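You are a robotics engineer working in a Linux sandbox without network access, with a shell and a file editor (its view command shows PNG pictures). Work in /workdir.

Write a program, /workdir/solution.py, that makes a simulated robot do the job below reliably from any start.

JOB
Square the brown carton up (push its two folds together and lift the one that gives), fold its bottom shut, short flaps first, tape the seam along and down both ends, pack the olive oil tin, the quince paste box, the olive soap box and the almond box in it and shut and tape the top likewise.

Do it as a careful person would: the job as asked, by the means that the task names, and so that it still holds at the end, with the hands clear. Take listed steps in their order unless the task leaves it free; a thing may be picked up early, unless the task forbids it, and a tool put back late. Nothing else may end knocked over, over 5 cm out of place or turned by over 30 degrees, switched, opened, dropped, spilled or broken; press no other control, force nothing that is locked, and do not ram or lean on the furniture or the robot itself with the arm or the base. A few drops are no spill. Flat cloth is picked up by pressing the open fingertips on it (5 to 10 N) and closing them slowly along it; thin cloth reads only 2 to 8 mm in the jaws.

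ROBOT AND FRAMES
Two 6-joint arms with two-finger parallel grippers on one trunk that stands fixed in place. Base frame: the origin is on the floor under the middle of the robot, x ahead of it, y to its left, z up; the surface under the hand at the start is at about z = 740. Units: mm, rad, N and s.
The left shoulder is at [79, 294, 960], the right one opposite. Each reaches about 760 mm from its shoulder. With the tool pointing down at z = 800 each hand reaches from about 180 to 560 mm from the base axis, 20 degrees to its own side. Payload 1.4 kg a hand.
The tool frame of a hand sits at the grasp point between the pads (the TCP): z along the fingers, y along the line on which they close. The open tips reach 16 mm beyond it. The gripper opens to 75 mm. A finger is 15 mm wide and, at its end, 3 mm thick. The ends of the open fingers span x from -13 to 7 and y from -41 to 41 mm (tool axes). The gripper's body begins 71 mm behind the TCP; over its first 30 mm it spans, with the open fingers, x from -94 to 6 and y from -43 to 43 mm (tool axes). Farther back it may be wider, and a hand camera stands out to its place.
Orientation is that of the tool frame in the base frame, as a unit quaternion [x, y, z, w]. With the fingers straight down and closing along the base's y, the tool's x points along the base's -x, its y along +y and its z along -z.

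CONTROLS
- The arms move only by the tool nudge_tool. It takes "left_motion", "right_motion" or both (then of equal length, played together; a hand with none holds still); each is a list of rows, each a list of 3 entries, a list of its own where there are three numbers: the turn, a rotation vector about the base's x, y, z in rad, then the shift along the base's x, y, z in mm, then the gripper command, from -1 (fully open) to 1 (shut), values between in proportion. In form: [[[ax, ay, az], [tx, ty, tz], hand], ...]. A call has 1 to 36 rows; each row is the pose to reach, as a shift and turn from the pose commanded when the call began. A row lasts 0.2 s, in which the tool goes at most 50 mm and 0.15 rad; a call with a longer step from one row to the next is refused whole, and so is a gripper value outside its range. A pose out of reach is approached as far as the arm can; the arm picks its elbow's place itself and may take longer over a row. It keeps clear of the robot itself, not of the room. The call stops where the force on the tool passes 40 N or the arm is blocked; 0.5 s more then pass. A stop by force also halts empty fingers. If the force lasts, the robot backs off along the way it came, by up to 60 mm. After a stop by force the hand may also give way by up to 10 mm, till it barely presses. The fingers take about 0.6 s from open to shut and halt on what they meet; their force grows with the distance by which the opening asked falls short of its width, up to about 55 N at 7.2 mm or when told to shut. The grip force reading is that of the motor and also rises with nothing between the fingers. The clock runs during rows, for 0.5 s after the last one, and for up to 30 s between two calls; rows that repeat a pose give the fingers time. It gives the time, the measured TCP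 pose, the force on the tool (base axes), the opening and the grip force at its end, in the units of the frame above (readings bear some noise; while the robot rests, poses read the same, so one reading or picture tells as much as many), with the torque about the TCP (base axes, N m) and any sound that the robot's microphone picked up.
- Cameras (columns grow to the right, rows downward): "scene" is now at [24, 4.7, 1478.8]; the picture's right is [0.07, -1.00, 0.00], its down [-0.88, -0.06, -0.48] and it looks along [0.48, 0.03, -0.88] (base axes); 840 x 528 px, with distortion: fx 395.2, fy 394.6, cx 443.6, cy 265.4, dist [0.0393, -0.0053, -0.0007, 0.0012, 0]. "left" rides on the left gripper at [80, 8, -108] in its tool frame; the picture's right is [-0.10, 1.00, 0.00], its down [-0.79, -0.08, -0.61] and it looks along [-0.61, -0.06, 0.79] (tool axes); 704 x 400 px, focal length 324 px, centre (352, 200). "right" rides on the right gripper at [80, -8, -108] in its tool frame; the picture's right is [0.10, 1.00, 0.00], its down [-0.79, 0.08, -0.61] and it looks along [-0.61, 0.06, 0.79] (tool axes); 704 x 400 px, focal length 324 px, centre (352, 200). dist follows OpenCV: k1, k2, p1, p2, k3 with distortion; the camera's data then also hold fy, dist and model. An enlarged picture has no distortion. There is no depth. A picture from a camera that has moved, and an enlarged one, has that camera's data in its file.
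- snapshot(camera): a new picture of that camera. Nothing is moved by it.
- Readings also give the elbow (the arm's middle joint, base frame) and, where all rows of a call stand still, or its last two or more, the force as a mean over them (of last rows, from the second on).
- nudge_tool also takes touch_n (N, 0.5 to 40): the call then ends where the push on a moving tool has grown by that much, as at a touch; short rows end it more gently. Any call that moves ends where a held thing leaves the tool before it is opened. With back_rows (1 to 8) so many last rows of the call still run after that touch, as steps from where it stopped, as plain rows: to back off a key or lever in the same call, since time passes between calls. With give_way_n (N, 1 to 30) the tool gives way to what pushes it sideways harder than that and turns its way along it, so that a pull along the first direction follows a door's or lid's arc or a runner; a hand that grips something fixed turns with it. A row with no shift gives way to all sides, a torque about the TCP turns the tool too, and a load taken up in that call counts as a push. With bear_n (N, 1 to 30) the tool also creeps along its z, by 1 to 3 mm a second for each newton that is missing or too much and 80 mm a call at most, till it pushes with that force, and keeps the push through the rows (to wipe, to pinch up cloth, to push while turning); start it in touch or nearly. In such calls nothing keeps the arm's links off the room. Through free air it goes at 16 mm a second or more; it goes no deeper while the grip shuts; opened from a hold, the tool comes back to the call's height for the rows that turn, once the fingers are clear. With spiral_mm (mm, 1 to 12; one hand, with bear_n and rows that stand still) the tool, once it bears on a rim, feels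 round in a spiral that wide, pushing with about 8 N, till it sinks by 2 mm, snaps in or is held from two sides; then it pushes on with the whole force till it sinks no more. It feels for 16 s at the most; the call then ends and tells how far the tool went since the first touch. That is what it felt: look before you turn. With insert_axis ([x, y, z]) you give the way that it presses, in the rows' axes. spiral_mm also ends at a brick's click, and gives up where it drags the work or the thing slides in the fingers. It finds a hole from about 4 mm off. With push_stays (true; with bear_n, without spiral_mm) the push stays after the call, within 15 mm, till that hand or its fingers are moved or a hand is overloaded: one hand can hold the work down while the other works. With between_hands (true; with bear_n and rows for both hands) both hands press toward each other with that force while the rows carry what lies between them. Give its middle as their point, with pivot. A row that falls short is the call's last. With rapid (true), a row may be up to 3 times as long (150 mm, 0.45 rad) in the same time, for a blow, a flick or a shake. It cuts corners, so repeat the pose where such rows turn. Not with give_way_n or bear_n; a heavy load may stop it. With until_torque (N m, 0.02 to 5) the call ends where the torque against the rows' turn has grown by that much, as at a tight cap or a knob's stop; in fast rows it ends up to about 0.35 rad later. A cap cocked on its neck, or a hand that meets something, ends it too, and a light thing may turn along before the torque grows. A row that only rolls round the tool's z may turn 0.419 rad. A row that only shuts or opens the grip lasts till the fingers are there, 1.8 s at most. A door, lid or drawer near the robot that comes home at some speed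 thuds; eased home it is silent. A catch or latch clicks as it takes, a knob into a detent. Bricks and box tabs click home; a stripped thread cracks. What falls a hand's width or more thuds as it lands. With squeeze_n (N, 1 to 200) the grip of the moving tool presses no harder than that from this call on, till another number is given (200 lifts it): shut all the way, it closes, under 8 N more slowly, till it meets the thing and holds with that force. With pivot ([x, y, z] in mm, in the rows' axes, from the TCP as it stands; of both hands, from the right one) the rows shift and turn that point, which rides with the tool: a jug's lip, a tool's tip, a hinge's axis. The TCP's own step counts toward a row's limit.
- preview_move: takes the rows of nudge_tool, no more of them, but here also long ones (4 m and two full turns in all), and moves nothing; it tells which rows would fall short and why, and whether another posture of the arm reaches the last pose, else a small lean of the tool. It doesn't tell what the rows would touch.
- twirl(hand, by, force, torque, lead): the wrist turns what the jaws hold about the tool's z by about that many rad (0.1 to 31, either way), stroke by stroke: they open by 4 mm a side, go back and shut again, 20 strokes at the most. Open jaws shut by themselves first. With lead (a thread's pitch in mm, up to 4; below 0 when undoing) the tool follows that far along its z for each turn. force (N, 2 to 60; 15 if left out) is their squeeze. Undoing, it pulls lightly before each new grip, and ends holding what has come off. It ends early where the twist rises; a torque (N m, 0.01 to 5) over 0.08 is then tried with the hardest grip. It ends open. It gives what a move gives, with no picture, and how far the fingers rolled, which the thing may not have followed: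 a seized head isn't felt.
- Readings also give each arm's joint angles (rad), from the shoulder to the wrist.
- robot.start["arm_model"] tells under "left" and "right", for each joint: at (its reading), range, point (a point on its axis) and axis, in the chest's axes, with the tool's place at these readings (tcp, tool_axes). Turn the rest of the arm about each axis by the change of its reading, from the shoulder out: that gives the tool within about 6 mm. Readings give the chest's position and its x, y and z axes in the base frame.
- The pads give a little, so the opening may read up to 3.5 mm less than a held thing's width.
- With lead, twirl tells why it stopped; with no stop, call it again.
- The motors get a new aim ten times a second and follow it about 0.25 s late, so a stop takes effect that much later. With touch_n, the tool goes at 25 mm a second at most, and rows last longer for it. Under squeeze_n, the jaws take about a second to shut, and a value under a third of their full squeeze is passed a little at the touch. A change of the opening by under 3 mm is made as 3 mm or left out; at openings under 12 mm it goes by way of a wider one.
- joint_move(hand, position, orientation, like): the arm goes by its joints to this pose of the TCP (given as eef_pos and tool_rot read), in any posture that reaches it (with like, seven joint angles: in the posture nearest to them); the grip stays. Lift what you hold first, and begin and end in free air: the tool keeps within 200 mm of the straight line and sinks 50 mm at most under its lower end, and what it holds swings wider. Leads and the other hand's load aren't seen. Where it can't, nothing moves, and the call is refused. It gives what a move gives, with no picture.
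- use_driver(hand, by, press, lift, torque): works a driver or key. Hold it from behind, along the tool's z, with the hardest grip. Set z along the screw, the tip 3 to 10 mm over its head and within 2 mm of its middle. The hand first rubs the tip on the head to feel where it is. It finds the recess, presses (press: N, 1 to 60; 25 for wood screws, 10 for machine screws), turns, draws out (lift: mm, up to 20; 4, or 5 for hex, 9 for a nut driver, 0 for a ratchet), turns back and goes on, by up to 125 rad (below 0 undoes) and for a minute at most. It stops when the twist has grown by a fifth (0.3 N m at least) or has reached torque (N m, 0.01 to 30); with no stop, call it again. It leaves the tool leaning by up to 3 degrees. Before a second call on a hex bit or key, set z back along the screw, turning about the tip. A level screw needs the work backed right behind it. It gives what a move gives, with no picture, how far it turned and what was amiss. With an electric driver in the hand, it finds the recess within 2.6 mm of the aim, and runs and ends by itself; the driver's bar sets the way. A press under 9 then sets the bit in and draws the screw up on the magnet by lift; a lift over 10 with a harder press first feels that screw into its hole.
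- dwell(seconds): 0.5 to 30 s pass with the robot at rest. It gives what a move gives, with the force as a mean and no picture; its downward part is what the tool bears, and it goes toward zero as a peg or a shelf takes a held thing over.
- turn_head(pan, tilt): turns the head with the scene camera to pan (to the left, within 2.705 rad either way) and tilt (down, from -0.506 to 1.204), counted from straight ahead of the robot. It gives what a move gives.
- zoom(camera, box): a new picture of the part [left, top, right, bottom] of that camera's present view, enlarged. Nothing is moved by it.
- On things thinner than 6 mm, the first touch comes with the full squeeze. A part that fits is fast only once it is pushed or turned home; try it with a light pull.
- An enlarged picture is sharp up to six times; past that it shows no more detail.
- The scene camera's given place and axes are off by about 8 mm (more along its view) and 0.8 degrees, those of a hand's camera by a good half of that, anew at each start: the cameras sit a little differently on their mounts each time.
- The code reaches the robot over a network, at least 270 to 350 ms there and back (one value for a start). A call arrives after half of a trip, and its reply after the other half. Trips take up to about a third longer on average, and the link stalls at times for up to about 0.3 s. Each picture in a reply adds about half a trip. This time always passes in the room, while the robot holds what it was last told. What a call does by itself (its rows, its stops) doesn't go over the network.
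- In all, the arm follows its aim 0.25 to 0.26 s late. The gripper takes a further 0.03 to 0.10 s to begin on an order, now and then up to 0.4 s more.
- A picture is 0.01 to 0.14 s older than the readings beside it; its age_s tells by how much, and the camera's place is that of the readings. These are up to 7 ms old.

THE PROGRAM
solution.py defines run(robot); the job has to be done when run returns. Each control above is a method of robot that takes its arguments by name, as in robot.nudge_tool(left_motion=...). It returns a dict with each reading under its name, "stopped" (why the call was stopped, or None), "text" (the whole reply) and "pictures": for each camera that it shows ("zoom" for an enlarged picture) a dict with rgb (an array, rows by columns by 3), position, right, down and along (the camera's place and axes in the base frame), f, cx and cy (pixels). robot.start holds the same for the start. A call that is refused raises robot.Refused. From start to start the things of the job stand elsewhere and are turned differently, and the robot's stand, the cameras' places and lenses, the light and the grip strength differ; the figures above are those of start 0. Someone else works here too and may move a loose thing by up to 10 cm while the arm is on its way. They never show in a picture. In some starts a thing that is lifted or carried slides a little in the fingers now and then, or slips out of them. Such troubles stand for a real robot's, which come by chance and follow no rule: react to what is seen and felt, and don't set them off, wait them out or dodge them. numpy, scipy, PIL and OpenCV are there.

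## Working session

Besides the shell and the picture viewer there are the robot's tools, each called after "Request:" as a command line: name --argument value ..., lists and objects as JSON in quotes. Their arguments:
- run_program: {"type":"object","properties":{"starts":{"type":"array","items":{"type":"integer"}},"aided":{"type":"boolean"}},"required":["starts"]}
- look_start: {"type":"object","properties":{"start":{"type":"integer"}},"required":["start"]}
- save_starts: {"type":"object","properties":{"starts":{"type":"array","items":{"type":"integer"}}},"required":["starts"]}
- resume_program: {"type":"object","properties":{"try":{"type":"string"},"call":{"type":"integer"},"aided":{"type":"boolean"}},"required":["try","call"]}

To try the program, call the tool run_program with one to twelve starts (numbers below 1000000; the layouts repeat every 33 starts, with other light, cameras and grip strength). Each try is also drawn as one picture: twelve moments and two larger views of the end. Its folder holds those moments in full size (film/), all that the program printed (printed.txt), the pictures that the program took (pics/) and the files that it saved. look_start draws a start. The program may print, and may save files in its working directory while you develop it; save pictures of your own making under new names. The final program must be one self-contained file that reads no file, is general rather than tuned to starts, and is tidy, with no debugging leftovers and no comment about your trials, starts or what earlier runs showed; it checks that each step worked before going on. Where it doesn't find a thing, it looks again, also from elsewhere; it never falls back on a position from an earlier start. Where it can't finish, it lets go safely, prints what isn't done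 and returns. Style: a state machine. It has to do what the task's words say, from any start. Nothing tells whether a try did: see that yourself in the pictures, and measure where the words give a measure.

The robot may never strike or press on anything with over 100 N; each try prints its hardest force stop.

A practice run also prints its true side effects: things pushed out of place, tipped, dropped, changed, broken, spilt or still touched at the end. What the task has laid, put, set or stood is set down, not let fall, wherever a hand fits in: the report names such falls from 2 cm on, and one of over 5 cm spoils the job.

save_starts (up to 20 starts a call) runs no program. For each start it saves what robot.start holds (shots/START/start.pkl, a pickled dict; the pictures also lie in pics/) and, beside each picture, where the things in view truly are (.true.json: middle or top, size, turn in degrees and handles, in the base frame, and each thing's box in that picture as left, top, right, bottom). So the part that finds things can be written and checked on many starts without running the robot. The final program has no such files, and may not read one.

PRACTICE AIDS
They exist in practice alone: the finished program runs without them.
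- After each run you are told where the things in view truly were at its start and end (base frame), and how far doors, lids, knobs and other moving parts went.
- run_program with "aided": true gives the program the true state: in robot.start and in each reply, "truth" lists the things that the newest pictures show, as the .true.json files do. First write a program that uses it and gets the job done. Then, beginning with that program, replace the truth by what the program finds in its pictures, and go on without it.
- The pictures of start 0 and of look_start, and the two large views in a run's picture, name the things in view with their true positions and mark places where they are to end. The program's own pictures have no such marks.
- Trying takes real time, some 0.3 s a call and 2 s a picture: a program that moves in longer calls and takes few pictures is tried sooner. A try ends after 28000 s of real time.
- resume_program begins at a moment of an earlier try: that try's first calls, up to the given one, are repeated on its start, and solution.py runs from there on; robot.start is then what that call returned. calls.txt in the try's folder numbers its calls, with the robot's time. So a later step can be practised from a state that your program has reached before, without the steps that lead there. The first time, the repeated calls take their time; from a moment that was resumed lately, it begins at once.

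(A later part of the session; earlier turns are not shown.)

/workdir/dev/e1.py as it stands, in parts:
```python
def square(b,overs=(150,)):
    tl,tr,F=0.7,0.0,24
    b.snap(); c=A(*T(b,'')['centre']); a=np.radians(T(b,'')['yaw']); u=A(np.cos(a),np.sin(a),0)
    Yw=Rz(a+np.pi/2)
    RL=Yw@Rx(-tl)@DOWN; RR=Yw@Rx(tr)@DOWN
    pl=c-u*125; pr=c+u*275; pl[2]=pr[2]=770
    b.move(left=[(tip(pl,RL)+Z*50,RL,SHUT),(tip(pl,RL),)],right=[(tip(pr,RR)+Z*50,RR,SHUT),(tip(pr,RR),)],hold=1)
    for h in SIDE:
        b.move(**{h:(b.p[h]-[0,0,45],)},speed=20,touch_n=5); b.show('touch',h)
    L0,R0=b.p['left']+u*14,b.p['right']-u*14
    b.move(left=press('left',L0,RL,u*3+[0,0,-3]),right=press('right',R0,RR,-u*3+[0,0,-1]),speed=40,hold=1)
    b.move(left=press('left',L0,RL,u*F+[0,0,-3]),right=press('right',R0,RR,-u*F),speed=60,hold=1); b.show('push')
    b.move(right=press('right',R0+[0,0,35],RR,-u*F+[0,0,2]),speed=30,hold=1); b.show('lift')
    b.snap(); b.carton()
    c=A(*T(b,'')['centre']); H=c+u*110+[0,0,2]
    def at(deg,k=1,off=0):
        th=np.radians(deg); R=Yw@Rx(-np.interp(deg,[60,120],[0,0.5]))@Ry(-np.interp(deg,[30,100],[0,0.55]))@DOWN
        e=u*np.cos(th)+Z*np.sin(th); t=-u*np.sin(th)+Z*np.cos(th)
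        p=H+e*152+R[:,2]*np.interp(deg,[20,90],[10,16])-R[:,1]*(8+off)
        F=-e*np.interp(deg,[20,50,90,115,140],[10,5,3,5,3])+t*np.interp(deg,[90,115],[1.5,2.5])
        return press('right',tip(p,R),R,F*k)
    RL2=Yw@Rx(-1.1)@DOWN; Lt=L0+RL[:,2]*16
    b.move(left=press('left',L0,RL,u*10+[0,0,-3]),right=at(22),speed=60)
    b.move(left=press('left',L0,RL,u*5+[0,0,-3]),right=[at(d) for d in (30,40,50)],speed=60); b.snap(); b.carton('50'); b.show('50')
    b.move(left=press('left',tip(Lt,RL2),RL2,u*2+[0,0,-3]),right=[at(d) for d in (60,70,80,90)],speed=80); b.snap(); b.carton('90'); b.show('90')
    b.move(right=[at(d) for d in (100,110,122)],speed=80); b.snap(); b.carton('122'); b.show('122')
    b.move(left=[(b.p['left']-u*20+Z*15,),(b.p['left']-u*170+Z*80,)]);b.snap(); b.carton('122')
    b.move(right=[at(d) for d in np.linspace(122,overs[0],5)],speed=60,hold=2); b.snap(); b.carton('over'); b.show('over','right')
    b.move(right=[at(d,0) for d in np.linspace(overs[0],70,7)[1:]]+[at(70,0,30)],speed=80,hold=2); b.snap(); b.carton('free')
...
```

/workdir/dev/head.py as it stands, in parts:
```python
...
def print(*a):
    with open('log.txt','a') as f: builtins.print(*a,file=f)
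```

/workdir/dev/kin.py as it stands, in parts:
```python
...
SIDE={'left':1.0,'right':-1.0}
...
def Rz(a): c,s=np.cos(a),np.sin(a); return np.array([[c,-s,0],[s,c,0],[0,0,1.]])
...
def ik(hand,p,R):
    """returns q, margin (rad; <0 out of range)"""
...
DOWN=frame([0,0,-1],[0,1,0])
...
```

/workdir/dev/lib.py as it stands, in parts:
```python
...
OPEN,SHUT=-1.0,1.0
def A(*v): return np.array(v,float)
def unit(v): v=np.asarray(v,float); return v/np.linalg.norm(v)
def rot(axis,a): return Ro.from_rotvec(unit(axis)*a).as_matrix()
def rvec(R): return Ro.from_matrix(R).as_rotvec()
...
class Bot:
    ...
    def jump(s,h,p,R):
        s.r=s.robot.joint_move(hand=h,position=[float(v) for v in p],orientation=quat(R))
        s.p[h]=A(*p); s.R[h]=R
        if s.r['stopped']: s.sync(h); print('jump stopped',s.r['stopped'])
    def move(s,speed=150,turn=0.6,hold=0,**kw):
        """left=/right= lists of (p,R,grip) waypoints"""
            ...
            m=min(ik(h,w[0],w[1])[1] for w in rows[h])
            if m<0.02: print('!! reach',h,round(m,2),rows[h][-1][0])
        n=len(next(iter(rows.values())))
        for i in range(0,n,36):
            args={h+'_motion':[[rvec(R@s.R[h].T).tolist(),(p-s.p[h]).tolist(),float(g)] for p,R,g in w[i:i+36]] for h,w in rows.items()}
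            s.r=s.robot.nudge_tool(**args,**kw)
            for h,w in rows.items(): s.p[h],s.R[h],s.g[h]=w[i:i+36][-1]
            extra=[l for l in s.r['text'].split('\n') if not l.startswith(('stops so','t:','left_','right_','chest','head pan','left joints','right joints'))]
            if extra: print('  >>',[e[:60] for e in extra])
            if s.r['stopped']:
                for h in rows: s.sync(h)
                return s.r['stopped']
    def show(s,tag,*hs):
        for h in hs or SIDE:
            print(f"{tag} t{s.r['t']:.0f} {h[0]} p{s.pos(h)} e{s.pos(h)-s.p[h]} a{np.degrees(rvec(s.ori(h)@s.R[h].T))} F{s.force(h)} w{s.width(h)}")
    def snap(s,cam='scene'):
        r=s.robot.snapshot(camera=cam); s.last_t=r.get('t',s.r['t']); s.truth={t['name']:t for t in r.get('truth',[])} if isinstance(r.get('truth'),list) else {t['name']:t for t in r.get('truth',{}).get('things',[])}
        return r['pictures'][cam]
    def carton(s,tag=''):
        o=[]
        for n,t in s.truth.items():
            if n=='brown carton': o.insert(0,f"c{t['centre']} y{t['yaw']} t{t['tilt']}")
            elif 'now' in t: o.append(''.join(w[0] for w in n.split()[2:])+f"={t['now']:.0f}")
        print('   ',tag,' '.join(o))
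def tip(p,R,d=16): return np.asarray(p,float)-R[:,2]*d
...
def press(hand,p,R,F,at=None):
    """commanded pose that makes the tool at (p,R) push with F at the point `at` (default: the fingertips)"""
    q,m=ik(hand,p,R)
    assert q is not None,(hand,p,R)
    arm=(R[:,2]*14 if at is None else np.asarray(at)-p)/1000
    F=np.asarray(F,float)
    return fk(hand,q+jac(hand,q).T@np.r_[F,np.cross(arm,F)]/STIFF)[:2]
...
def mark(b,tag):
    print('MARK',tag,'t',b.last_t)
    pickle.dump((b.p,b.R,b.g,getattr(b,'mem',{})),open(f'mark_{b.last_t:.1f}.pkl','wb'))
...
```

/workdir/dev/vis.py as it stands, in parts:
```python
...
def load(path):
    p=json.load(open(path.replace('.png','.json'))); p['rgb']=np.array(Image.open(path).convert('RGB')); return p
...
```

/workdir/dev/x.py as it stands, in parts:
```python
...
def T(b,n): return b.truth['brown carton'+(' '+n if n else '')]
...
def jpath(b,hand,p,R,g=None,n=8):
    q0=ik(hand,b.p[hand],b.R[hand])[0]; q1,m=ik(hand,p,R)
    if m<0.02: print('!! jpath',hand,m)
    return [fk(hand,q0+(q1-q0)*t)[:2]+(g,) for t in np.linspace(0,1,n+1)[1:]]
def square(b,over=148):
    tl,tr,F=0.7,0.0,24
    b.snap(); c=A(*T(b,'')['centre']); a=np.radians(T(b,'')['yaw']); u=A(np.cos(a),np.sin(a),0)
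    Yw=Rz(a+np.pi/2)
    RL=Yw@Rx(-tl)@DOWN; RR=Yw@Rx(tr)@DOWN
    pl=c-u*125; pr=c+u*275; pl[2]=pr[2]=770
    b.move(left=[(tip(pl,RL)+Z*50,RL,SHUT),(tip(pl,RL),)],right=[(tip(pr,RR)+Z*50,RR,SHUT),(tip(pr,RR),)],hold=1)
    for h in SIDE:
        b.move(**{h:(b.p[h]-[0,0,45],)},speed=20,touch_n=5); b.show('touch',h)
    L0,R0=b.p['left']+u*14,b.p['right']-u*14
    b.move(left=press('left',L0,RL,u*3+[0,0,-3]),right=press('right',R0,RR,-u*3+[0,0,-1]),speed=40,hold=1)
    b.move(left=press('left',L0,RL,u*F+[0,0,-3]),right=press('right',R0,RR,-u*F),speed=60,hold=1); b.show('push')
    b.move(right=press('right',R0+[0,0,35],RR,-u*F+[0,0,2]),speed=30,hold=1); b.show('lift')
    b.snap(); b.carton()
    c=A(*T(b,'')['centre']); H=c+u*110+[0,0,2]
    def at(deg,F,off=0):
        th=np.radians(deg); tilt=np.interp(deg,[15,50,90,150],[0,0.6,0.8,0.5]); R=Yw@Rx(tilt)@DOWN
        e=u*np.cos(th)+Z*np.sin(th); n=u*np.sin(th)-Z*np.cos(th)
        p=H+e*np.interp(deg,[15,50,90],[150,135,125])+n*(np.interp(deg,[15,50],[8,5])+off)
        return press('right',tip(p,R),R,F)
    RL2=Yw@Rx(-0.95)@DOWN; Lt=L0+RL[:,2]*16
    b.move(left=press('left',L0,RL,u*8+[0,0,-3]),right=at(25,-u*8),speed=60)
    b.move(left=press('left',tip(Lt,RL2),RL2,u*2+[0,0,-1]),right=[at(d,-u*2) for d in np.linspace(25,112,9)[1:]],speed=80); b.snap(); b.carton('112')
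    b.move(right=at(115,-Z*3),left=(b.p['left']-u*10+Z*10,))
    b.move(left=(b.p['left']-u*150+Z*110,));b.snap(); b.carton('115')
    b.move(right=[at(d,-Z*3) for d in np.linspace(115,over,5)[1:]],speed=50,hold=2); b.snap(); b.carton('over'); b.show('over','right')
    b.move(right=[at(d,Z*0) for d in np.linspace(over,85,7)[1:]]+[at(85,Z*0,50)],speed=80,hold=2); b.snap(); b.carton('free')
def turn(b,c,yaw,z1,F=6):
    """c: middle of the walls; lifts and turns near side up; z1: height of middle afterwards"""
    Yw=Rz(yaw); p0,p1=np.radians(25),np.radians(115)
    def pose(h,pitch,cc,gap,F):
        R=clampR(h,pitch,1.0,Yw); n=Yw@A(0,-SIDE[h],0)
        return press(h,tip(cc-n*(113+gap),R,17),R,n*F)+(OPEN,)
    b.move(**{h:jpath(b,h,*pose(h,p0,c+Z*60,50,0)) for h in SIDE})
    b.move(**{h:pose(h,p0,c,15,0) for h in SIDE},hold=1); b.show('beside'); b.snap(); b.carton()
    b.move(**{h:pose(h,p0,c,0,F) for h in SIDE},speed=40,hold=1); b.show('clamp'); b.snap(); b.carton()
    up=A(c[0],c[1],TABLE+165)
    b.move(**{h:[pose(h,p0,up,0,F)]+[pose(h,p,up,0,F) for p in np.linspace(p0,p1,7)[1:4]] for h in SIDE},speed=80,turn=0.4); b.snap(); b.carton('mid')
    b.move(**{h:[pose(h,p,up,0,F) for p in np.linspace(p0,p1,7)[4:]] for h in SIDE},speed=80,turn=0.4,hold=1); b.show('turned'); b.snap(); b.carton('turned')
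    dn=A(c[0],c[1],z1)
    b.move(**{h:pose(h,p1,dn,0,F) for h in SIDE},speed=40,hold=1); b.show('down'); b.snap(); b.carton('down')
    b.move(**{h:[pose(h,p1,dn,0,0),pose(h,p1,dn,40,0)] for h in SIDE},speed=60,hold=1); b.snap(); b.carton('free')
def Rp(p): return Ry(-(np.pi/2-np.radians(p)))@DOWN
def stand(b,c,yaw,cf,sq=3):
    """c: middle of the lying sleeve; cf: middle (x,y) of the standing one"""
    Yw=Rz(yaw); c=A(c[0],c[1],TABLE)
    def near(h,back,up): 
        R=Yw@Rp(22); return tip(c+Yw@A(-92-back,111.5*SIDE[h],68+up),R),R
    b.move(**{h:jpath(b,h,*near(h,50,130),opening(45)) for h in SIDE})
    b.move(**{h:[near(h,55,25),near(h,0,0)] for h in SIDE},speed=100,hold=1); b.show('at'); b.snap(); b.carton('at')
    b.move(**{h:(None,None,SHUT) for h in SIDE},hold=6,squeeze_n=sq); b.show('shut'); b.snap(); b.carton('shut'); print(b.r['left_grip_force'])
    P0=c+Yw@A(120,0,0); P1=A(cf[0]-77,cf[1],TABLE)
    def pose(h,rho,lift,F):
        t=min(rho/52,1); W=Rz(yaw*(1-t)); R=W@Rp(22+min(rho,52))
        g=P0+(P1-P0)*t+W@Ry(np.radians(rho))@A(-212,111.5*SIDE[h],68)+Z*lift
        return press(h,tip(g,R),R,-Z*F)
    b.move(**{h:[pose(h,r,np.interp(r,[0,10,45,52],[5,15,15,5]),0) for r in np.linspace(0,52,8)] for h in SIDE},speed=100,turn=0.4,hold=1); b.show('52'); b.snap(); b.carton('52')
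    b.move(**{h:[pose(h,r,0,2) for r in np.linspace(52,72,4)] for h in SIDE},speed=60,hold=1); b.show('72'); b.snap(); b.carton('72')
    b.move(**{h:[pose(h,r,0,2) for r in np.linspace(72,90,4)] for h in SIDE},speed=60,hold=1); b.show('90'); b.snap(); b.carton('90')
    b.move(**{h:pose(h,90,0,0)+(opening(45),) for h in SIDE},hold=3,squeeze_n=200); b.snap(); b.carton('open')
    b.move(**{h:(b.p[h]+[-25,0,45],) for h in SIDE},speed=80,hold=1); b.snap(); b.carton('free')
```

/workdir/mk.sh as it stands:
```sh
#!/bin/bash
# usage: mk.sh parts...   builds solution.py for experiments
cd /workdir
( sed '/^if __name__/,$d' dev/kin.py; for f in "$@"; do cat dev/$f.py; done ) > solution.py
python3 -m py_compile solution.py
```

```bash
cd /workdir; ./lg 30; ./pm 6 3 520
```

```text
/workdir/runs/020_start14
     c[398.0, -67.0, 742.0] y-93.0 t0 rw=86 rtf=-0 rbf=-0 lw=86 lbf=0 bw=94 ltf=0 btf=0 bbf=0 ftf=0
!! reach right -0.02 [ 285.5 -172.8  814. ]
  >> ['left hand out of reach, approached as far as the arm can: ro', 'right hand out of reach, approached as far as the arm can: r']
at t66 l p[247.5  50.3 912.5] e[-49.6   0.4  98.5] a[ 0.2  0.3 -0.1] F[ 1.2  0.8 -0.7] w44.9
at t66 r p[ 231.2 -168.8  911.5] e[-54.3   4.   97.5] a[0.3 0.4 0.9] F[ 0.1 -0.4  1.4] w45.1
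    at c[398.0, -67.0, 742.0] y-93.0 t0 rbf=-0 lbf=0 bbf=0 rw=86 lw=86 bw=94 fbf=0 rtf=-0 ltf=0 btf=0 ftf=0
!! reach right -0.01 [ 285.5 -172.8  814. ]
shut t72 l p[247.4  52.  909.2] e[-49.7   2.1  95.2] a[0.5 0.2 0. ] F[0.3 0.2 0.5] w0.0
shut t72 r p[ 231.2 -170.2  909.2] e[-54.3   2.6  95.2] a[0.1 0.  0.6] F[0.1 0.2 0.4] w0.0
    shut c[398.0, -67.0, 742.0] y-93.0 t0 rbf=-0 lbf=0 bbf=0 rw=86 lw=86 bw=94 fbf=0 rtf=-0 ltf=0 btf=0 ftf=0
15.2
!! reach right -0.01 [ 261.7 -161.5  969.3]
52 t76 l p[ 211.1   65.5 1064.9] e[-50.6   4.   95.6] a[ 0.4 -0.6 -0.2] F[-1.4  1.5 -2.4] w0.0
52 t76 r p[ 207.5 -158.3 1063.4] e[-54.2   3.2  94.1] a[ 0.5 -0.4 -0. ] F[-1.3  0.4 -2.3] w0.0
    52 c[398.0, -67.0, 742.0] y-93.0 t0 bbf=0 rbf=-0 bw=94 lbf=0 rw=86 lw=86 btf=0 fbf=0 rtf=-0 ltf=0 ftf=0
  >> ['left hand out of reach, approached as far as the arm can: ro']
72 t80 l p[ 275.2   67.7 1067.1] e[-60.5   4.7  94. ] a[ 0.3 -0.8 -0.5] F[-2.3  2.5 -2.7] w0.0
72 t80 r p[ 276.3 -162.6 1067.5] e[-58.9   0.1  93.6] a[ 0.2 -0.1  0.3] F[-2.2  0.  -0.3] w0.0
    72 c[398.0, -67.0, 742.0] y-93.0 t0 bbf=0 bw=94 rbf=-0 lbf=0 rw=86 lw=86 btf=0 rtf=-0 ltf=0 fbf=0 ftf=0
90 t83 l p[ 341.2   68.9 1056.7] e[-63.2   6.   95.3] a[ 0.6 -0.6 -0.3] F[-2.7  2.3 -1.5] w0.0
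90 t83 r p[ 345.9 -161.  1057.7] e[-57.9   1.5  95.5] a[0.3 0.1 0.2] F[-2.3 -1.4 -2.6] w0.0
    90 c[398.0, -67.0, 742.0] y-93.0 t0 bbf=0 bw=94 btf=0 lbf=0 rbf=-0 rw=86 lw=86 rtf=-0 ltf=0 fbf=0 ftf=0
    open c[398.0, -67.0, 742.0] y-93.0 t0 bbf=0 bw=94 btf=0 rbf=-0 rw=86 lbf=0 lw=86 rtf=-0 ltf=0 fbf=0 ftf=0
  >> ['left hand out of reach, approached as far as the arm can: ro']
    free c[398.0, -67.0, 742.0] y-93.0 t0 bbf=0 bw=94 btf=0 lbf=0 lw=86 rbf=-0 rw=86 rtf=-0 ltf=0 fbf=0 ftf=0
MARK stood t 86.3
```

View /workdir/m.png

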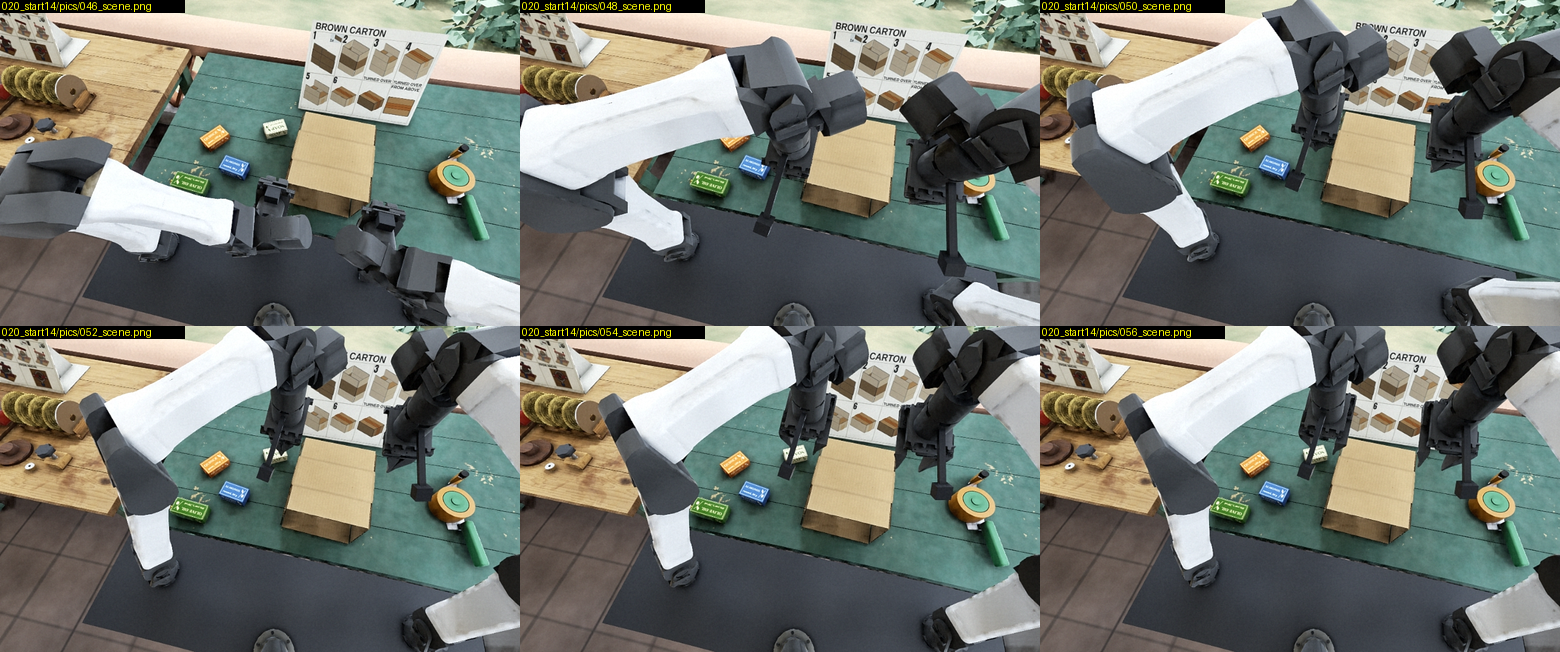

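```bash
cd /workdir; cat > dev/e2.py <<'EOF'
def run(robot):
    b=Bot(robot)
    first=True
    for h in SIDE:
      for pitch,z in [(15,815),(22,808),(22,830),(30,800)]:
        o=[]
        for x in (300,320,340,360,380,400):
            R=Rp(pitch); y=-40+112*SIDE[h]
            ws=[(tip(A(x+60,y,930),R),R),(tip(A(x+60,y,z),R),R),(tip(A(x,y,z),R),R)]
            r=robot.preview_move(**{h+'_motion':[[rvec(R@b.R[h].T).tolist(),(p-b.p[h]).tolist(),0] for p,R in ws]})
            if first: print({k:v for k,v in r.items() if k!='pictures'}); first=False
            o.append(x); print(h,pitch,z,x,r['text'][:170].replace('\n',' '))
EOF
./mk.sh head lib x e2
```

```text
(no output)
```

Request:
run_program --starts '[14]'

```text
start 14: the program ran to its end; ended at 16 s after 48 calls; force stops 0; side effects: none; picture: runs/021_start14/film.png
truly, at the start (base frame, mm): brown carton middle [400.0, -75.0, 742.0], turned -90.0 degrees; olive oil tin middle [264.0, 101.0, 759.0], turned 86.0 degrees; brown carton inside top [355.0, -75.0, 818.0], turned -90.0 degrees; quince paste box middle [455.0, 331.0, 756.0], turned -35.0 degrees; olive soap box middle [545.0, 126.0, 755.0], turned 119.0 degrees; almond box middle [352.0, 225.0, 759.0], turned -99.0 degrees; brown carton front bottom flap middle [311.0, -75.0, 742.0], turned to 0.0 degrees (shut 90.0, open 0.0); brown carton left bottom flap middle [315.0, -40.0, 748.0], turned to 0.0 degrees (shut 90.0, open 0.0); brown carton left wall middle [400.0, -40.0, 748.0], turned to 2.0 degrees (shut 90.0, open 0.0); brown carton back bottom flap middle [311.0, -225.0, 751.0], turned to 0.0 degrees (shut 90.0, open 0.0); brown carton back wall middle [400.0, -225.0, 751.0], turned to 178.0 degrees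 (shut 90.0, open 0.0); brown carton left top flap middle [485.0, -40.0, 748.0], turned to 0.0 degrees (shut 90.0, open 0.0); brown carton front top flap middle [489.0, -75.0, 742.0], turned to 0.0 degrees (shut 90.0, open 0.0); brown carton back top flap middle [489.0, -225.0, 751.0], turned to 0.0 degrees (shut 90.0, open 0.0); green tape gun middle [424.0, -486.0, 769.0], turned 10.0 degrees
truly, at the end (base frame, mm): brown carton middle [400.0, -75.0, 742.0], turned -90.0 degrees; olive oil tin middle [264.0, 101.0, 759.0], turned 86.0 degrees; brown carton inside top [355.0, -75.0, 818.0], turned -90.0 degrees; quince paste box middle [455.0, 331.0, 756.0], turned -35.0 degrees; olive soap box middle [545.0, 126.0, 755.0], turned 119.0 degrees; almond box middle [352.0, 225.0, 759.0], turned -99.0 degrees; brown carton front bottom flap middle [311.0, -75.0, 742.0], turned to 0.0 degrees (shut 90.0, open 0.0); brown carton left bottom flap middle [315.0, -40.0, 748.0], turned to 0.0 degrees (shut 90.0, open 0.0); brown carton left wall middle [400.0, -40.0, 748.0], turned to 2.0 degrees (shut 90.0, open 0.0); brown carton back bottom flap middle [311.0, -225.0, 751.0], turned to 0.0 degrees (shut 90.0, open 0.0); brown carton back wall middle [400.0, -225.0, 751.0], turned to 178.0 degrees (shut 90.0, open 0.0); brown carton left top flap middle [485.0, -40.0, 748.0], turned to 0.0 degrees (shut 90.0, open 0.0); brown carton front top flap middle [489.0, -75.0, 742.0], turned to 0.0 degrees (shut 90.0, open 0.0); brown carton back top flap middle [489.0, -225.0, 751.0], turned to 0.0 degrees (shut 90.0, open 0.0); green tape gun middle [424.0, -486.0, 769.0], turned 10.0 degrees
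truly, parts that move: brown carton front bottom flap turns from 90 (shut) to 0 (open) degrees: 0 at the start, 0 to 0 on the way, 0 at the end; brown carton left bottom flap turns from 90 (shut) to 0 (open) degrees: 0 at the start, 0 to 0 on the way, 0 at the end; brown carton left wall turns from 90 (shut) to 0 (open) degrees: 2 at the start, 2 to 2 on the way, 2 at the end; brown carton back bottom flap turns from 90 (shut) to 0 (open) degrees: 0 at the start, 0 to 0 on the way, 0 at the end; brown carton back wall turns from 90 (shut) to 0 (open) degrees: 178 at the start, 178 to 178 on the way, 178 at the end; brown carton left top flap turns from 90 (shut) to 0 (open) degrees: 0 at the start, 0 to 0 on the way, 0 at the end; brown carton front top flap turns from 90 (shut) to 0 (open) degrees: 0 at the start, 0 to 0 on the way, 0 at the end; brown carton back top flap turns from 90 (shut) to 0 (open) degrees: 0 at the start, 0 to 0 on the way, 0 at the end
```

```bash
cd /workdir; head -1 $(ls -d runs/* | tail -1)/log.txt; ./lg 48 | cut -c1-170
```

```text
{'stopped': None, 'text': "left hand would fall short: row 3 (row 3: the arm would meet the robot's body; short by 19.0 mm and 0.0 rad; no clear posture reaches the last pose from here)", 'left hand would fall short': "row 3 (row 3: the arm would meet the robot's body; short by 19.0 mm and 0.0 rad; no clear posture reaches the last pose from here)"}
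/workdir/runs/021_start14
left 15 815 300 left hand would fall short: row 3 (row 3: the arm would meet the robot's body; short by 19.0 mm and 0.0 rad; no clear posture reaches the last pose from h
left 15 815 320 every row is in reach
left 15 815 340 every row is in reach
left 15 815 360 every row is in reach
left 15 815 380 every row is in reach
left 15 815 400 every row is in reach
left 22 808 300 left hand would fall short: row 3 (row 3: the arm would meet the robot's body; short by 25.0 mm and 0.0 rad; no clear posture reaches the last pose from h
left 22 808 320 left hand would fall short: row 3 (row 3: the arm would meet the robot's body; short by 6.0 mm and 0.0 rad; no clear posture reaches the last pose from he
left 22 808 340 every row is in reach
left 22 808 360 every row is in reach
left 22 808 380 every row is in reach
left 22 808 400 every row is in reach
left 22 830 300 left hand would fall short: row 3 (row 3: the arm would meet the robot's body; short by 39.0 mm and 0.0 rad; no clear posture reaches the last pose from h
left 22 830 320 left hand would fall short: row 3 (row 3: the arm would meet the robot's body; short by 18.0 mm and 0.0 rad; no clear posture reaches the last pose from h
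left 22 830 340 every row is in reach
left 22 830 360 every row is in reach
left 22 830 380 every row is in reach
left 22 830 400 every row is in reach
left 30 800 300 left hand would fall short: row 3 (row 3: the arm would meet the robot's body; short by 40.0 mm and 0.0 rad; no clear posture reaches the last pose from h
left 30 800 320 left hand would fall short: row 3 (row 3: the arm would meet the robot's body; short by 20.0 mm and 0.0 rad; no clear posture reaches the last pose from h
left 30 800 340 every row is in reach
left 30 800 360 every row is in reach
left 30 800 380 every row is in reach
left 30 800 400 every row is in reach
right 15 815 300 right hand would fall short: row 3 (row 3: the arm would meet the robot's body; short by 19.0 mm and 0.0 rad; no clear posture reaches the last pose from
right 15 815 320 every row is in reach
right 15 815 340 every row is in reach
right 15 815 360 every row is in reach
right 15 815 380 every row is in reach
right 15 815 400 every row is in reach
right 22 808 300 right hand would fall short: row 3 (row 3: the arm would meet the robot's body; short by 25.0 mm and 0.0 rad; no clear posture reaches the last pose from
right 22 808 320 right hand would fall short: row 3 (row 3: the arm would meet the robot's body; short by 6.0 mm and 0.0 rad; no clear posture reaches the last pose from 
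right 22 808 340 every row is in reach
right 22 808 360 every row is in reach
right 22 808 380 every row is in reach
right 22 808 400 every row is in reach
right 22 830 300 right hand would fall short: row 3 (row 3: the arm would meet the robot's body; short by 39.0 mm and 0.0 rad; no clear posture reaches the last pose from
right 22 830 320 right hand would fall short: row 3 (row 3: the arm would meet the robot's body; short by 17.0 mm and 0.0 rad; no clear posture reaches the last pose from
right 22 830 340 every row is in reach
right 22 830 360 every row is in reach
right 22 830 380 every row is in reach
right 22 830 400 every row is in reach
right 30 800 300 right hand would fall short: row 3 (row 3: the arm would meet the robot's body; short by 39.0 mm and 0.0 rad; no clear posture reaches the last pose from
right 30 800 320 right hand would fall short: row 3 (row 3: the arm would meet the robot's body; short by 18.0 mm and 0.0 rad; no clear posture reaches the last pose from
right 30 800 340 every row is in reach
right 30 800 360 every row is in reach
right 30 800 380 every row is in reach
right 30 800 400 every row is in reach
```

```bash
cd /workdir; cat > /tmp/l.py <<'EOF'
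import json,glob
for i in range(33):
    th={}
    for f in glob.glob(f'shots/{i}/pics/*.true.json'):
        for t in json.load(open(f))['things']: th[t['name']]=t
    def s(n): 
        t=th.get(n); return '%4d %4d %4d'%(t['centre'][0],t['centre'][1],t['yaw']) if t else '      -       '
    print('%2d'%i,'|'.join(s(n) for n in ['brown carton','green tape gun','olive oil tin','quince paste box','olive soap box','almond box']),[n for n in th if not any(k in n for k in('carton','gun','olive','quince','almond'))])
EOF
python3 /tmp/l.py
```

```text
 0  480 -108  -97|      -       | 370  119 -137| 375  277 -141| 511  151  176| 498  296 -114 []
 1  496 -195  -76|      -       | 690   -1 -112| 633  166  180| 511  106  140| 580    0 -174 ['spindle block']
 2  550 -276 -129|      -       | 391  -94 -163| 549   97   21| 603  -84 -171| 680   38   25 ['spindle block']
 3  448  -93  -65|      -       | 487  156   33| 422  323 -180| 668  104 -172| 673  267  -62 []
 4  379 -308  -71|      -       | 398  -88   80| 445   65  -12| 560  125  -59| 325   64  -83 ['spindle block', 'steel press disc']
 5       -       |      -       | 428   35   79| 406  204   26| 597   14   13| 547  192  179 []
 6  461 -222  -94|      -       | 333   13 -133| 383  190 -134| 544   19   77| 563  131   15 ['spindle block', 'steel press disc']
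 7  504 -216  -82|      -       | 524    6 -154| 373  -42   93| 651  128 -102| 461  166 -160 ['spindle block', 'steel press disc']
 8  430 -135  -96|      -       | 454   86 -135| 375  231   56| 620   61  -32| 635  278  171 []
 9       -       |      -       | 346  -20 -109| 399  157  -49| 507  -50 -118| 582  115  121 ['spindle block', 'steel press disc']
10  434 -272  -72|      -       | 327  -34  110| 420   84 -177| 444  -45 -142| 645  124 -169 ['spindle block']
11  512 -103  -64|      -       | 465  112   16| 529  317  -58| 742   58 -122| 602  164  173 []
12       -       |      -       | 365 -101 -162| 520  137 -130| 679  -47 -175| 658   96  144 ['spindle block']
13  457 -290  -10|      -       | 421  -42  -13| 428  132  -56| 635  111  115| 619  -86  -66 ['spindle block']
14  400  -75  -90| 424 -486   10| 264  101   86| 455  331  -35| 545  126  119| 352  225  -99 []
15  499 -145  -78| 526 -522   30| 472   95 -105| 337   92  -58| 465  252   21| 669   17  164 []
16  506 -241  -57|      -       | 441   41  102| 452  245 -177| 577  193   56| 715   23 -134 []
17  403 -172  -74|      -       | 617  110  156| 430   83  163| 545  -17  139| 625 -142  114 ['spindle block', 'steel press disc']
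18  368  -74  -62|      -       | 395  156  -20| 441  341  -77| 638  110   31| 631  262   -4 []
19  442 -222  -10|      -       | 370   86  179| 456  183    2| 496   20  129| 610  126   71 ['spindle block']
20       -       |      -       | 436  326   39| 487  105   17| 334  181  107| 703  215  -68 []
21  481 -228  -98|      -       | 393   -3 -172| 425  149  -42| 530  -22   94| 621   23  -94 ['spindle block']
22  462 -104  -73|      -       | 455  107 -118| 678  207  -84| 604   51   16| 562  264  -84 []
23       -       |      -       | 471   26  180| 391  143  -38| 508  217  162| 696  103   16 ['spindle block', 'steel press disc', 'woven press mat']
24  476 -173  -91| 520 -512   15| 433   90  -55| 453  250  -12| 578   66   79| 581  227 -165 []
25  495 -261  -74|      -       | 456  -47   11| 482   89  -28| 626   33 -169| 609  210 -132 ['spindle block']
26  418  -66  -89|      -       | 529  148   23| 401  300   -3| 661  112  169| 633  335  164 []
27  500 -175  -90|      -       | 359    3 -100| 402  192  -66| 584   -6   63| 535  148    9 ['spindle block', 'steel press disc']
28       -       |      -       | 428   60 -171| 437  215  -68| 676   -3 -121| 568   41  115 ['spindle block', 'steel press disc']
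29  437 -207  -54|      -       | 375   -9  -49| 562  -27 -153| 279  102  178| 502  142 -168 ['spindle block', 'steel press disc']
30       -       |      -       | 492  117    8| 454  220  169| 687  134  128| 700  265   65 ['spindle block']
31  402 -140  -77|      -       | 415   60    8| 341  201  -55| 557   66   97| 579  193  -70 ['spindle block', 'steel press disc']
32  505 -332  -84|      -       | 464  -78  112| 546   96  123| 573  -81   63| 676  -72    2 ['spindle block']
```

```bash
cd /workdir; python3 - <<'EOF'
s=open('dev/lib.py').read()
s=s.replace("print('  >>',[e[:60] for e in extra])","print('  >>',[e[:60] if 'reach' not in e else e for e in extra])")
s=s.replace("            if s.r['stopped']:\n                for h in rows","            if 'out of reach' in s.r['text']: raise SystemExit('reach')\n            if s.r['stopped']:\n                for h in rows")
open('dev/lib.py','w').write(s)
x=open('dev/x.py').read()
i=x.index('def square'); j=x.index('def turn')
e=open('dev/e1.py').read(); sq=e[:e.index('def run')]
sq=sq.replace("overs=(150,)","overs=(142,)").replace("def square(b,","def square(b,")
import re
sq=sq.replace("; b.snap(); b.carton('50'); b.show('50')","").replace("; b.snap(); b.carton('90'); b.show('90')","").replace("; b.snap(); b.carton('122'); b.show('122')","").replace(";b.snap(); b.carton('122')","")
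x=x[:i]+sq+x[j:]
x+='''
def finger(h,t,least=0.0,margin=0.2):
    """the most upright tool that reaches t with its tips"""
    d=A(t[0]-60,t[1]-300*SIDE[h],0); d=unit(d)
    for tilt in np.arange(least,1.2,0.05):
        R=rot(np.cross(d,Z),tilt)@Rz(np.arctan2(d[1],d[0]))@DOWN
        if ik(h,tip(t,R),R)[1]>margin: break
    return tip(t,R),R
def drag(b,c,yaw,c1,yaw1,F=5):
    def pts(t):
        m=c+(c1-c)*t; a=yaw+(yaw1-yaw)*t; u=A(np.cos(a),np.sin(a),0)
        return {'left':m-u*60,'right':m+u*180}
    def pose(h,t,z,F):
        q=pts(t)[h]; p,R=finger(h,A(q[0],q[1],z),0.3); return press(h,p,R,-Z*F)+(SHUT,)
    b.move(**{h:jpath(b,h,*pose(h,0,830,0)) for h in SIDE})
    b.move(**{h:pose(h,0,750,F) for h in SIDE},speed=80,hold=1); b.show('on')
    b.move(**{h:[pose(h,t,750,F) for t in np.linspace(0,1,6)[1:]] for h in SIDE},speed=80,hold=1); b.show('dragged')
    b.move(**{h:pose(h,1,850,0) for h in SIDE},speed=100); b.snap(); b.carton('dragged')
def park(b,name,to):
    t=b.truth[name]; c=A(*t['centre']); a=(t['yaw']+90)%180-90; R=Rz(np.radians(a))@DOWN
    b.move(left=[(c+Z*100,R,OPEN),(c+Z*10,)],hold=1)
    b.move(left=(None,None,SHUT),hold=4,squeeze_n=20)
    d=A(to[0],to[1],c[2])
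    b.move(left=[(c+Z*65,),(d+Z*65,),(d+Z*8,)],hold=1)
    b.move(left=(None,None,OPEN),hold=3,squeeze_n=200); b.move(left=(b.p['left']+Z*100,))
'''
open('dev/x.py','w').write(x)
EOF
cat > dev/e2.py <<'EOF'
def run(robot):
    b=Bot(robot); b.snap(); tr=dict(b.truth)
    park(b,'olive oil tin',(340,330))
    b.snap(); b.truth={**tr,**b.truth}
    t=b.truth['olive soap box']
    p,R=finger('left',A(585,5,755),0.5); b.move(left=[(p+Z*80,R,SHUT),(p,),(p+[0,135,0],),(p+[0,135,80],)],speed=100)
    b.snap(); b.truth={**tr,**b.truth}
    drag(b,A(*T(b,'')['centre']),np.radians(T(b,'')['yaw']),A(475,-45,742),-np.pi/2)
    square(b); mark(b,'squared')
    c=A(*T(b,'')['centre'])
    b.move(right=(b.p['right']+[0,-60,60],),left=(b.p['left']+[0,0,100],))
    stand(b,c,np.radians(T(b,'')['yaw']+90),(430,-45)); mark(b,'stood')
EOF
sed -i 's/near(h,50,130),opening(45)/near(h,42,110),opening(45)/; s/\[near(h,55,25),near(h,0,0)\]/[near(h,40,10),near(h,0,0)]/' dev/x.py
./mk.sh head lib x e2
```

```text
(no output)
```

Request:
run_program --starts '[24]' --aided true

```text
start 24: the program ran to its end; ended at 104 s after 47 calls; force stops 0; side effects: produce carton back bottom is still touched; picture: runs/022_start24/film.png
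truly, at the start (base frame, mm): brown carton middle [476.0, -173.0, 742.0], turned -91.0 degrees; olive oil tin middle [433.0, 90.0, 759.0], turned -55.0 degrees; brown carton inside top [431.0, -172.0, 818.0], turned -91.0 degrees; quince paste box middle [453.0, 250.0, 756.0], turned -12.0 degrees; olive soap box middle [578.0, 66.0, 755.0], turned 79.0 degrees; almond box middle [581.0, 227.0, 759.0], turned -165.0 degrees; brown carton left bottom flap middle [391.0, -136.0, 748.0], turned to 0.0 degrees (shut 90.0, open 0.0); brown carton front bottom flap middle [387.0, -171.0, 742.0], turned to 0.0 degrees (shut 90.0, open 0.0); brown carton left wall middle [476.0, -137.0, 748.0], turned to 2.0 degrees (shut 90.0, open 0.0); brown carton back bottom flap middle [385.0, -321.0, 751.0], turned to 0.0 degrees (shut 90.0, open 0.0); brown carton back wall middle [474.0, -322.0, 751.0], turned to 178.0 degrees (shut 90.0, open 0.0); brown carton left top flap middle [561.0, -138.0, 748.0], turned to 0.0 degrees (shut 90.0, open 0.0); brown carton front top flap middle [565.0, -174.0, 742.0], turned to 0.0 degrees (shut 90.0, open 0.0); brown carton back top flap middle [563.0, -323.0, 751.0], turned to 0.0 degrees (shut 90.0, open 0.0); green tape gun middle [520.0, -512.0, 769.0], turned 15.0 degrees
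truly, at the end (base frame, mm): brown carton middle [410.0, -43.0, 824.0], turned -92.0 degrees; olive oil tin middle [346.0, 324.0, 759.0], turned -56.0 degrees; brown carton inside top [429.0, -44.0, 911.0], turned -92.0 degrees; quince paste box middle [453.0, 250.0, 756.0], turned -12.0 degrees; olive soap box middle [601.0, 222.0, 755.0], turned 41.0 degrees; almond box middle [595.0, 291.0, 759.0], turned -165.0 degrees; brown carton left bottom flap middle [403.0, 62.0, 939.0], turned to -0.4 degrees (shut 90.0, open 0.0); brown carton right bottom flap middle [395.0, -162.0, 938.0], turned to -0.3 degrees (shut 90.0, open 0.0); brown carton back bottom flap middle [448.0, -58.0, 997.0], turned to 0.5 degrees (shut 90.0, open 0.0); brown carton right wall middle [458.0, -164.0, 880.0], turned to 84.9 degrees (shut 90.0, open 0.0); brown carton left wall middle [465.0, 60.0, 881.0], turned to 84.9 degrees (shut 90.0, open 0.0); brown carton back wall middle [513.0, -60.0, 937.0], turned to 95.1 degrees (shut 90.0, open 0.0); brown carton front bottom flap middle [345.0, -41.0, 885.0], turned to 0.1 degrees (shut 90.0, open 0.0); brown carton right top flap middle [520.0, -166.0, 823.0], turned to 0.1 degrees (shut 90.0, open 0.0); brown carton left top flap middle [528.0, 58.0, 823.0], turned to 0.0 degrees (shut 90.0, open 0.0); brown carton back top flap middle [578.0, -62.0, 876.0], turned to 0.0 degrees (shut 90.0, open 0.0)
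truly, parts that move: brown carton left bottom flap turns from 90 (shut) to 0 (open) degrees: 0 at the start, -1.9 to 0 on the way, -0.4 at the end; brown carton front bottom flap turns from 90 (shut) to 0 (open) degrees: 0 at the start, 0 to 0.1 on the way, 0.1 at the end; brown carton left wall turns from 90 (shut) to 0 (open) degrees: 2 at the start, 2 to 135 on the way, 84.9 at the end; brown carton back bottom flap turns from 90 (shut) to 0 (open) degrees: 0 at the start, 0 to 0.7 on the way, 0.5 at the end; brown carton back wall turns from 90 (shut) to 0 (open) degrees: 178 at the start, 45 to 178 on the way, 95.1 at the end; brown carton left top flap turns from 90 (shut) to 0 (open) degrees: 0 at the start, 0 to 0 on the way, 0 at the end; brown carton front top flap turns from 90 (shut) to 0 (open) degrees: 0 at the start, 0 to 5.6 on the way, 5.6 at the end; brown carton back top flap turns from 90 (shut) to 0 (open) degrees: 0 at the start, 0 to 0 on the way, 0 at the end
```

```bash
cd /workdir; ./lg 48 | cut -c1-270; ./pm 9 3 520
```

```text
/workdir/runs/022_start24
on t32 l p[463.7 -99.4 770.1] e[ 5.  -4.6 31.8] a[-1.5 -1.5 -0.2] F[-2.5  2.6  8.2] w0.0
on t32 r p[ 459.  -351.5  768.7] e[ 5.5 -1.  16.4] a[-0.1 -1.2  0.1] F[-0.8  0.8  8.7] w0.0
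dragged t35 l p[472.5  -3.4 768.7] e[ 14.6 -30.1  22.1] a[-5.8 -4.  -1.2] F[ 3.5 -4.5  5. ] w0.0
dragged t35 r p[ 469.4 -241.8  769. ] e[ 13.7 -13.3  17. ] a[-2.6 -3.2 -0.9] F[-3.3 -2.4  6.3] w0.0
    dragged c[480.0, -85.0, 742.0] y-90.0 t0 bw=178 lw=2 bbf=0 lbf=0 btf=0 ltf=0 fbf=0 ftf=0
  >> ['stopped in row 10 (left hand): the force on the tool changed']
touch t43 l p[479.   49.7 753.9] e[0. 0. 0.] a[0. 0. 0.] F[ 1.6  0.1 -1.5] w0.0
touch t47 r p[ 488.3 -358.7  755.3] e[ 8.3  1.3 14.3] a[ 0.1 -1.8 -0.2] F[-0.1 -0.3  3.3] w0.0
push t52 l p[474.5  23.7 757.6] e[ 20.2  74.3 -39.1] a[14.1  1.5  8.3] F[-3.5 21.2  1.6] w0.0
push t52 r p[ 487.9 -336.9  755.6] e[  26.3 -117.5    0.7] a[-22.7  -6.3  -0.6] F[  1.3 -22.1   2.4] w0.0
lift t54 l p[474.5  24.  757.4] e[ 20.2  74.6 -39.3] a[14.3  1.4  8.2] F[-3.2 21.7 -0.1] w0.0
lift t54 r p[ 485.6 -332.9  787.4] e[  21.9 -113.5   -8. ] a[-22.3  -5.5  -0.7] F[  0.4 -20.9   2.2] w0.0
     c[478.0, -83.0, 742.0] y-90.0 t0 lw=14 bw=166 lbf=0 ltf=0 rbf=-0 btf=0 fbf=0 bbf=0 ftf=0
    over c[478.0, -71.0, 742.0] y-91.0 t0 rw=135 rbf=-0 rtf=0 lw=135 bw=45 fbf=0 ftf=0 lbf=0 ltf=0 bbf=0
over t68 r p[475.  -89.8 844. ] e[ 5.8 -5.  18. ] a[-0.6 -1.2  0.4] F[-3.9 -5.   2.3] w0.0
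    free c[478.0, -68.0, 742.0] y-92.0 t0 rtf=0 rbf=-0 lw=82 lbf=0 bw=98 ltf=0 btf=0 bbf=0 ftf=0
MARK squared t 72.2
at t83 l p[373.5  48.1 818.4] e[-1.6  0.9  4.4] a[-0.2 -0.3 -0.5] F[-1.4  0.5  1.5] w44.6
at t83 r p[ 370.4 -175.4  821.5] e[3.1 0.3 7.5] a[ 0.1 -1.  -0. ] F[-2.1 -0.3  1.1] w44.6
    at c[486.0, -68.0, 742.0] y-92.0 t0 rbf=-0 lbf=0 lw=80 bbf=0 fbf=0 bw=100 rtf=0 ltf=0 btf=0 ftf=0
shut t88 l p[373.8  47.2 817.6] e[-1.3  0.   3.6] a[-0.5 -0.1 -0.7] F[-1.3  0.5  1.3] w3.0
shut t88 r p[ 372.2 -173.3  821.9] e[4.9 2.4 7.9] a[ 0.6 -1.   0.3] F[-0.8  0.   0.4] w3.0
    shut c[490.0, -67.0, 742.0] y-93.0 t0 rbf=-1 lbf=-2 rw=88 lw=88 fbf=0 bbf=0 bw=92 rtf=0 ltf=0 btf=0 ftf=0
19.6
52 t92 l p[274.1  63.4 974.1] e[ 2.4 -3.1  4.8] a[-1.4 -1.1 -0.8] F[-2.5  1.9 -0.7] w3.0
52 t92 r p[ 276.9 -152.8  976. ] e[5.2 3.7 6.7] a[ 0.8 -1.5 -0. ] F[-2.1  0.5 -1.7] w3.0
    52 c[289.0, -44.0, 839.0] y-92.0 t51 rbf=-1 lbf=-0 rw=90 lw=90 fbf=0 bbf=0 bw=90 rtf=0 ltf=0 ftf=2
72 t96 l p[344.5  64.8 977. ] e[-1.2 -3.2  4. ] a[-1.4 -0.7 -0.8] F[-1.2 -2.4  2. ] w3.0
72 t96 r p[ 347.7 -153.8  979. ] e[2.5 3.9 5.2] a[ 0.9 -1.  -0.1] F[-2.7  0.  -1.9] w3.0
    72 c[355.0, -44.0, 841.0] y-92.0 t53 rbf=-1 lbf=0 rw=90 lw=90 fbf=0 bbf=0 bw=90 rtf=0 ltf=0 ftf=2
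90 t99 l p[410.8  66.  972.5] e[-3.5 -1.8 11.2] a[-1.4 -1.  -0.7] F[-3.9  1.6 -0.5] w3.0
90 t99 r p[ 415.4 -154.   973.5] e[ 1.5  3.5 11.5] a[ 0.8 -1.7  0. ] F[-3.7  0.4  0.7] w3.0
    90 c[423.0, -44.0, 837.0] y-92.0 t53 rbf=-0 lbf=-0 rw=90 lw=90 fbf=0 bbf=0 bw=90 rtf=0 ltf=0 ftf=6
    open c[425.0, -44.0, 839.0] y-92.0 t53 rbf=-0 lbf=-0 rw=88 lw=88 bbf=1 fbf=0 bw=92 rtf=0 ltf=0 btf=0
    free c[410.0, -43.0, 824.0] y-92.0 t43 lbf=-0 rbf=-0 bbf=0 rw=85 lw=85 bw=95 fbf=0 rtf=0 ltf=0 btf=0
MARK stood t 103.0
```

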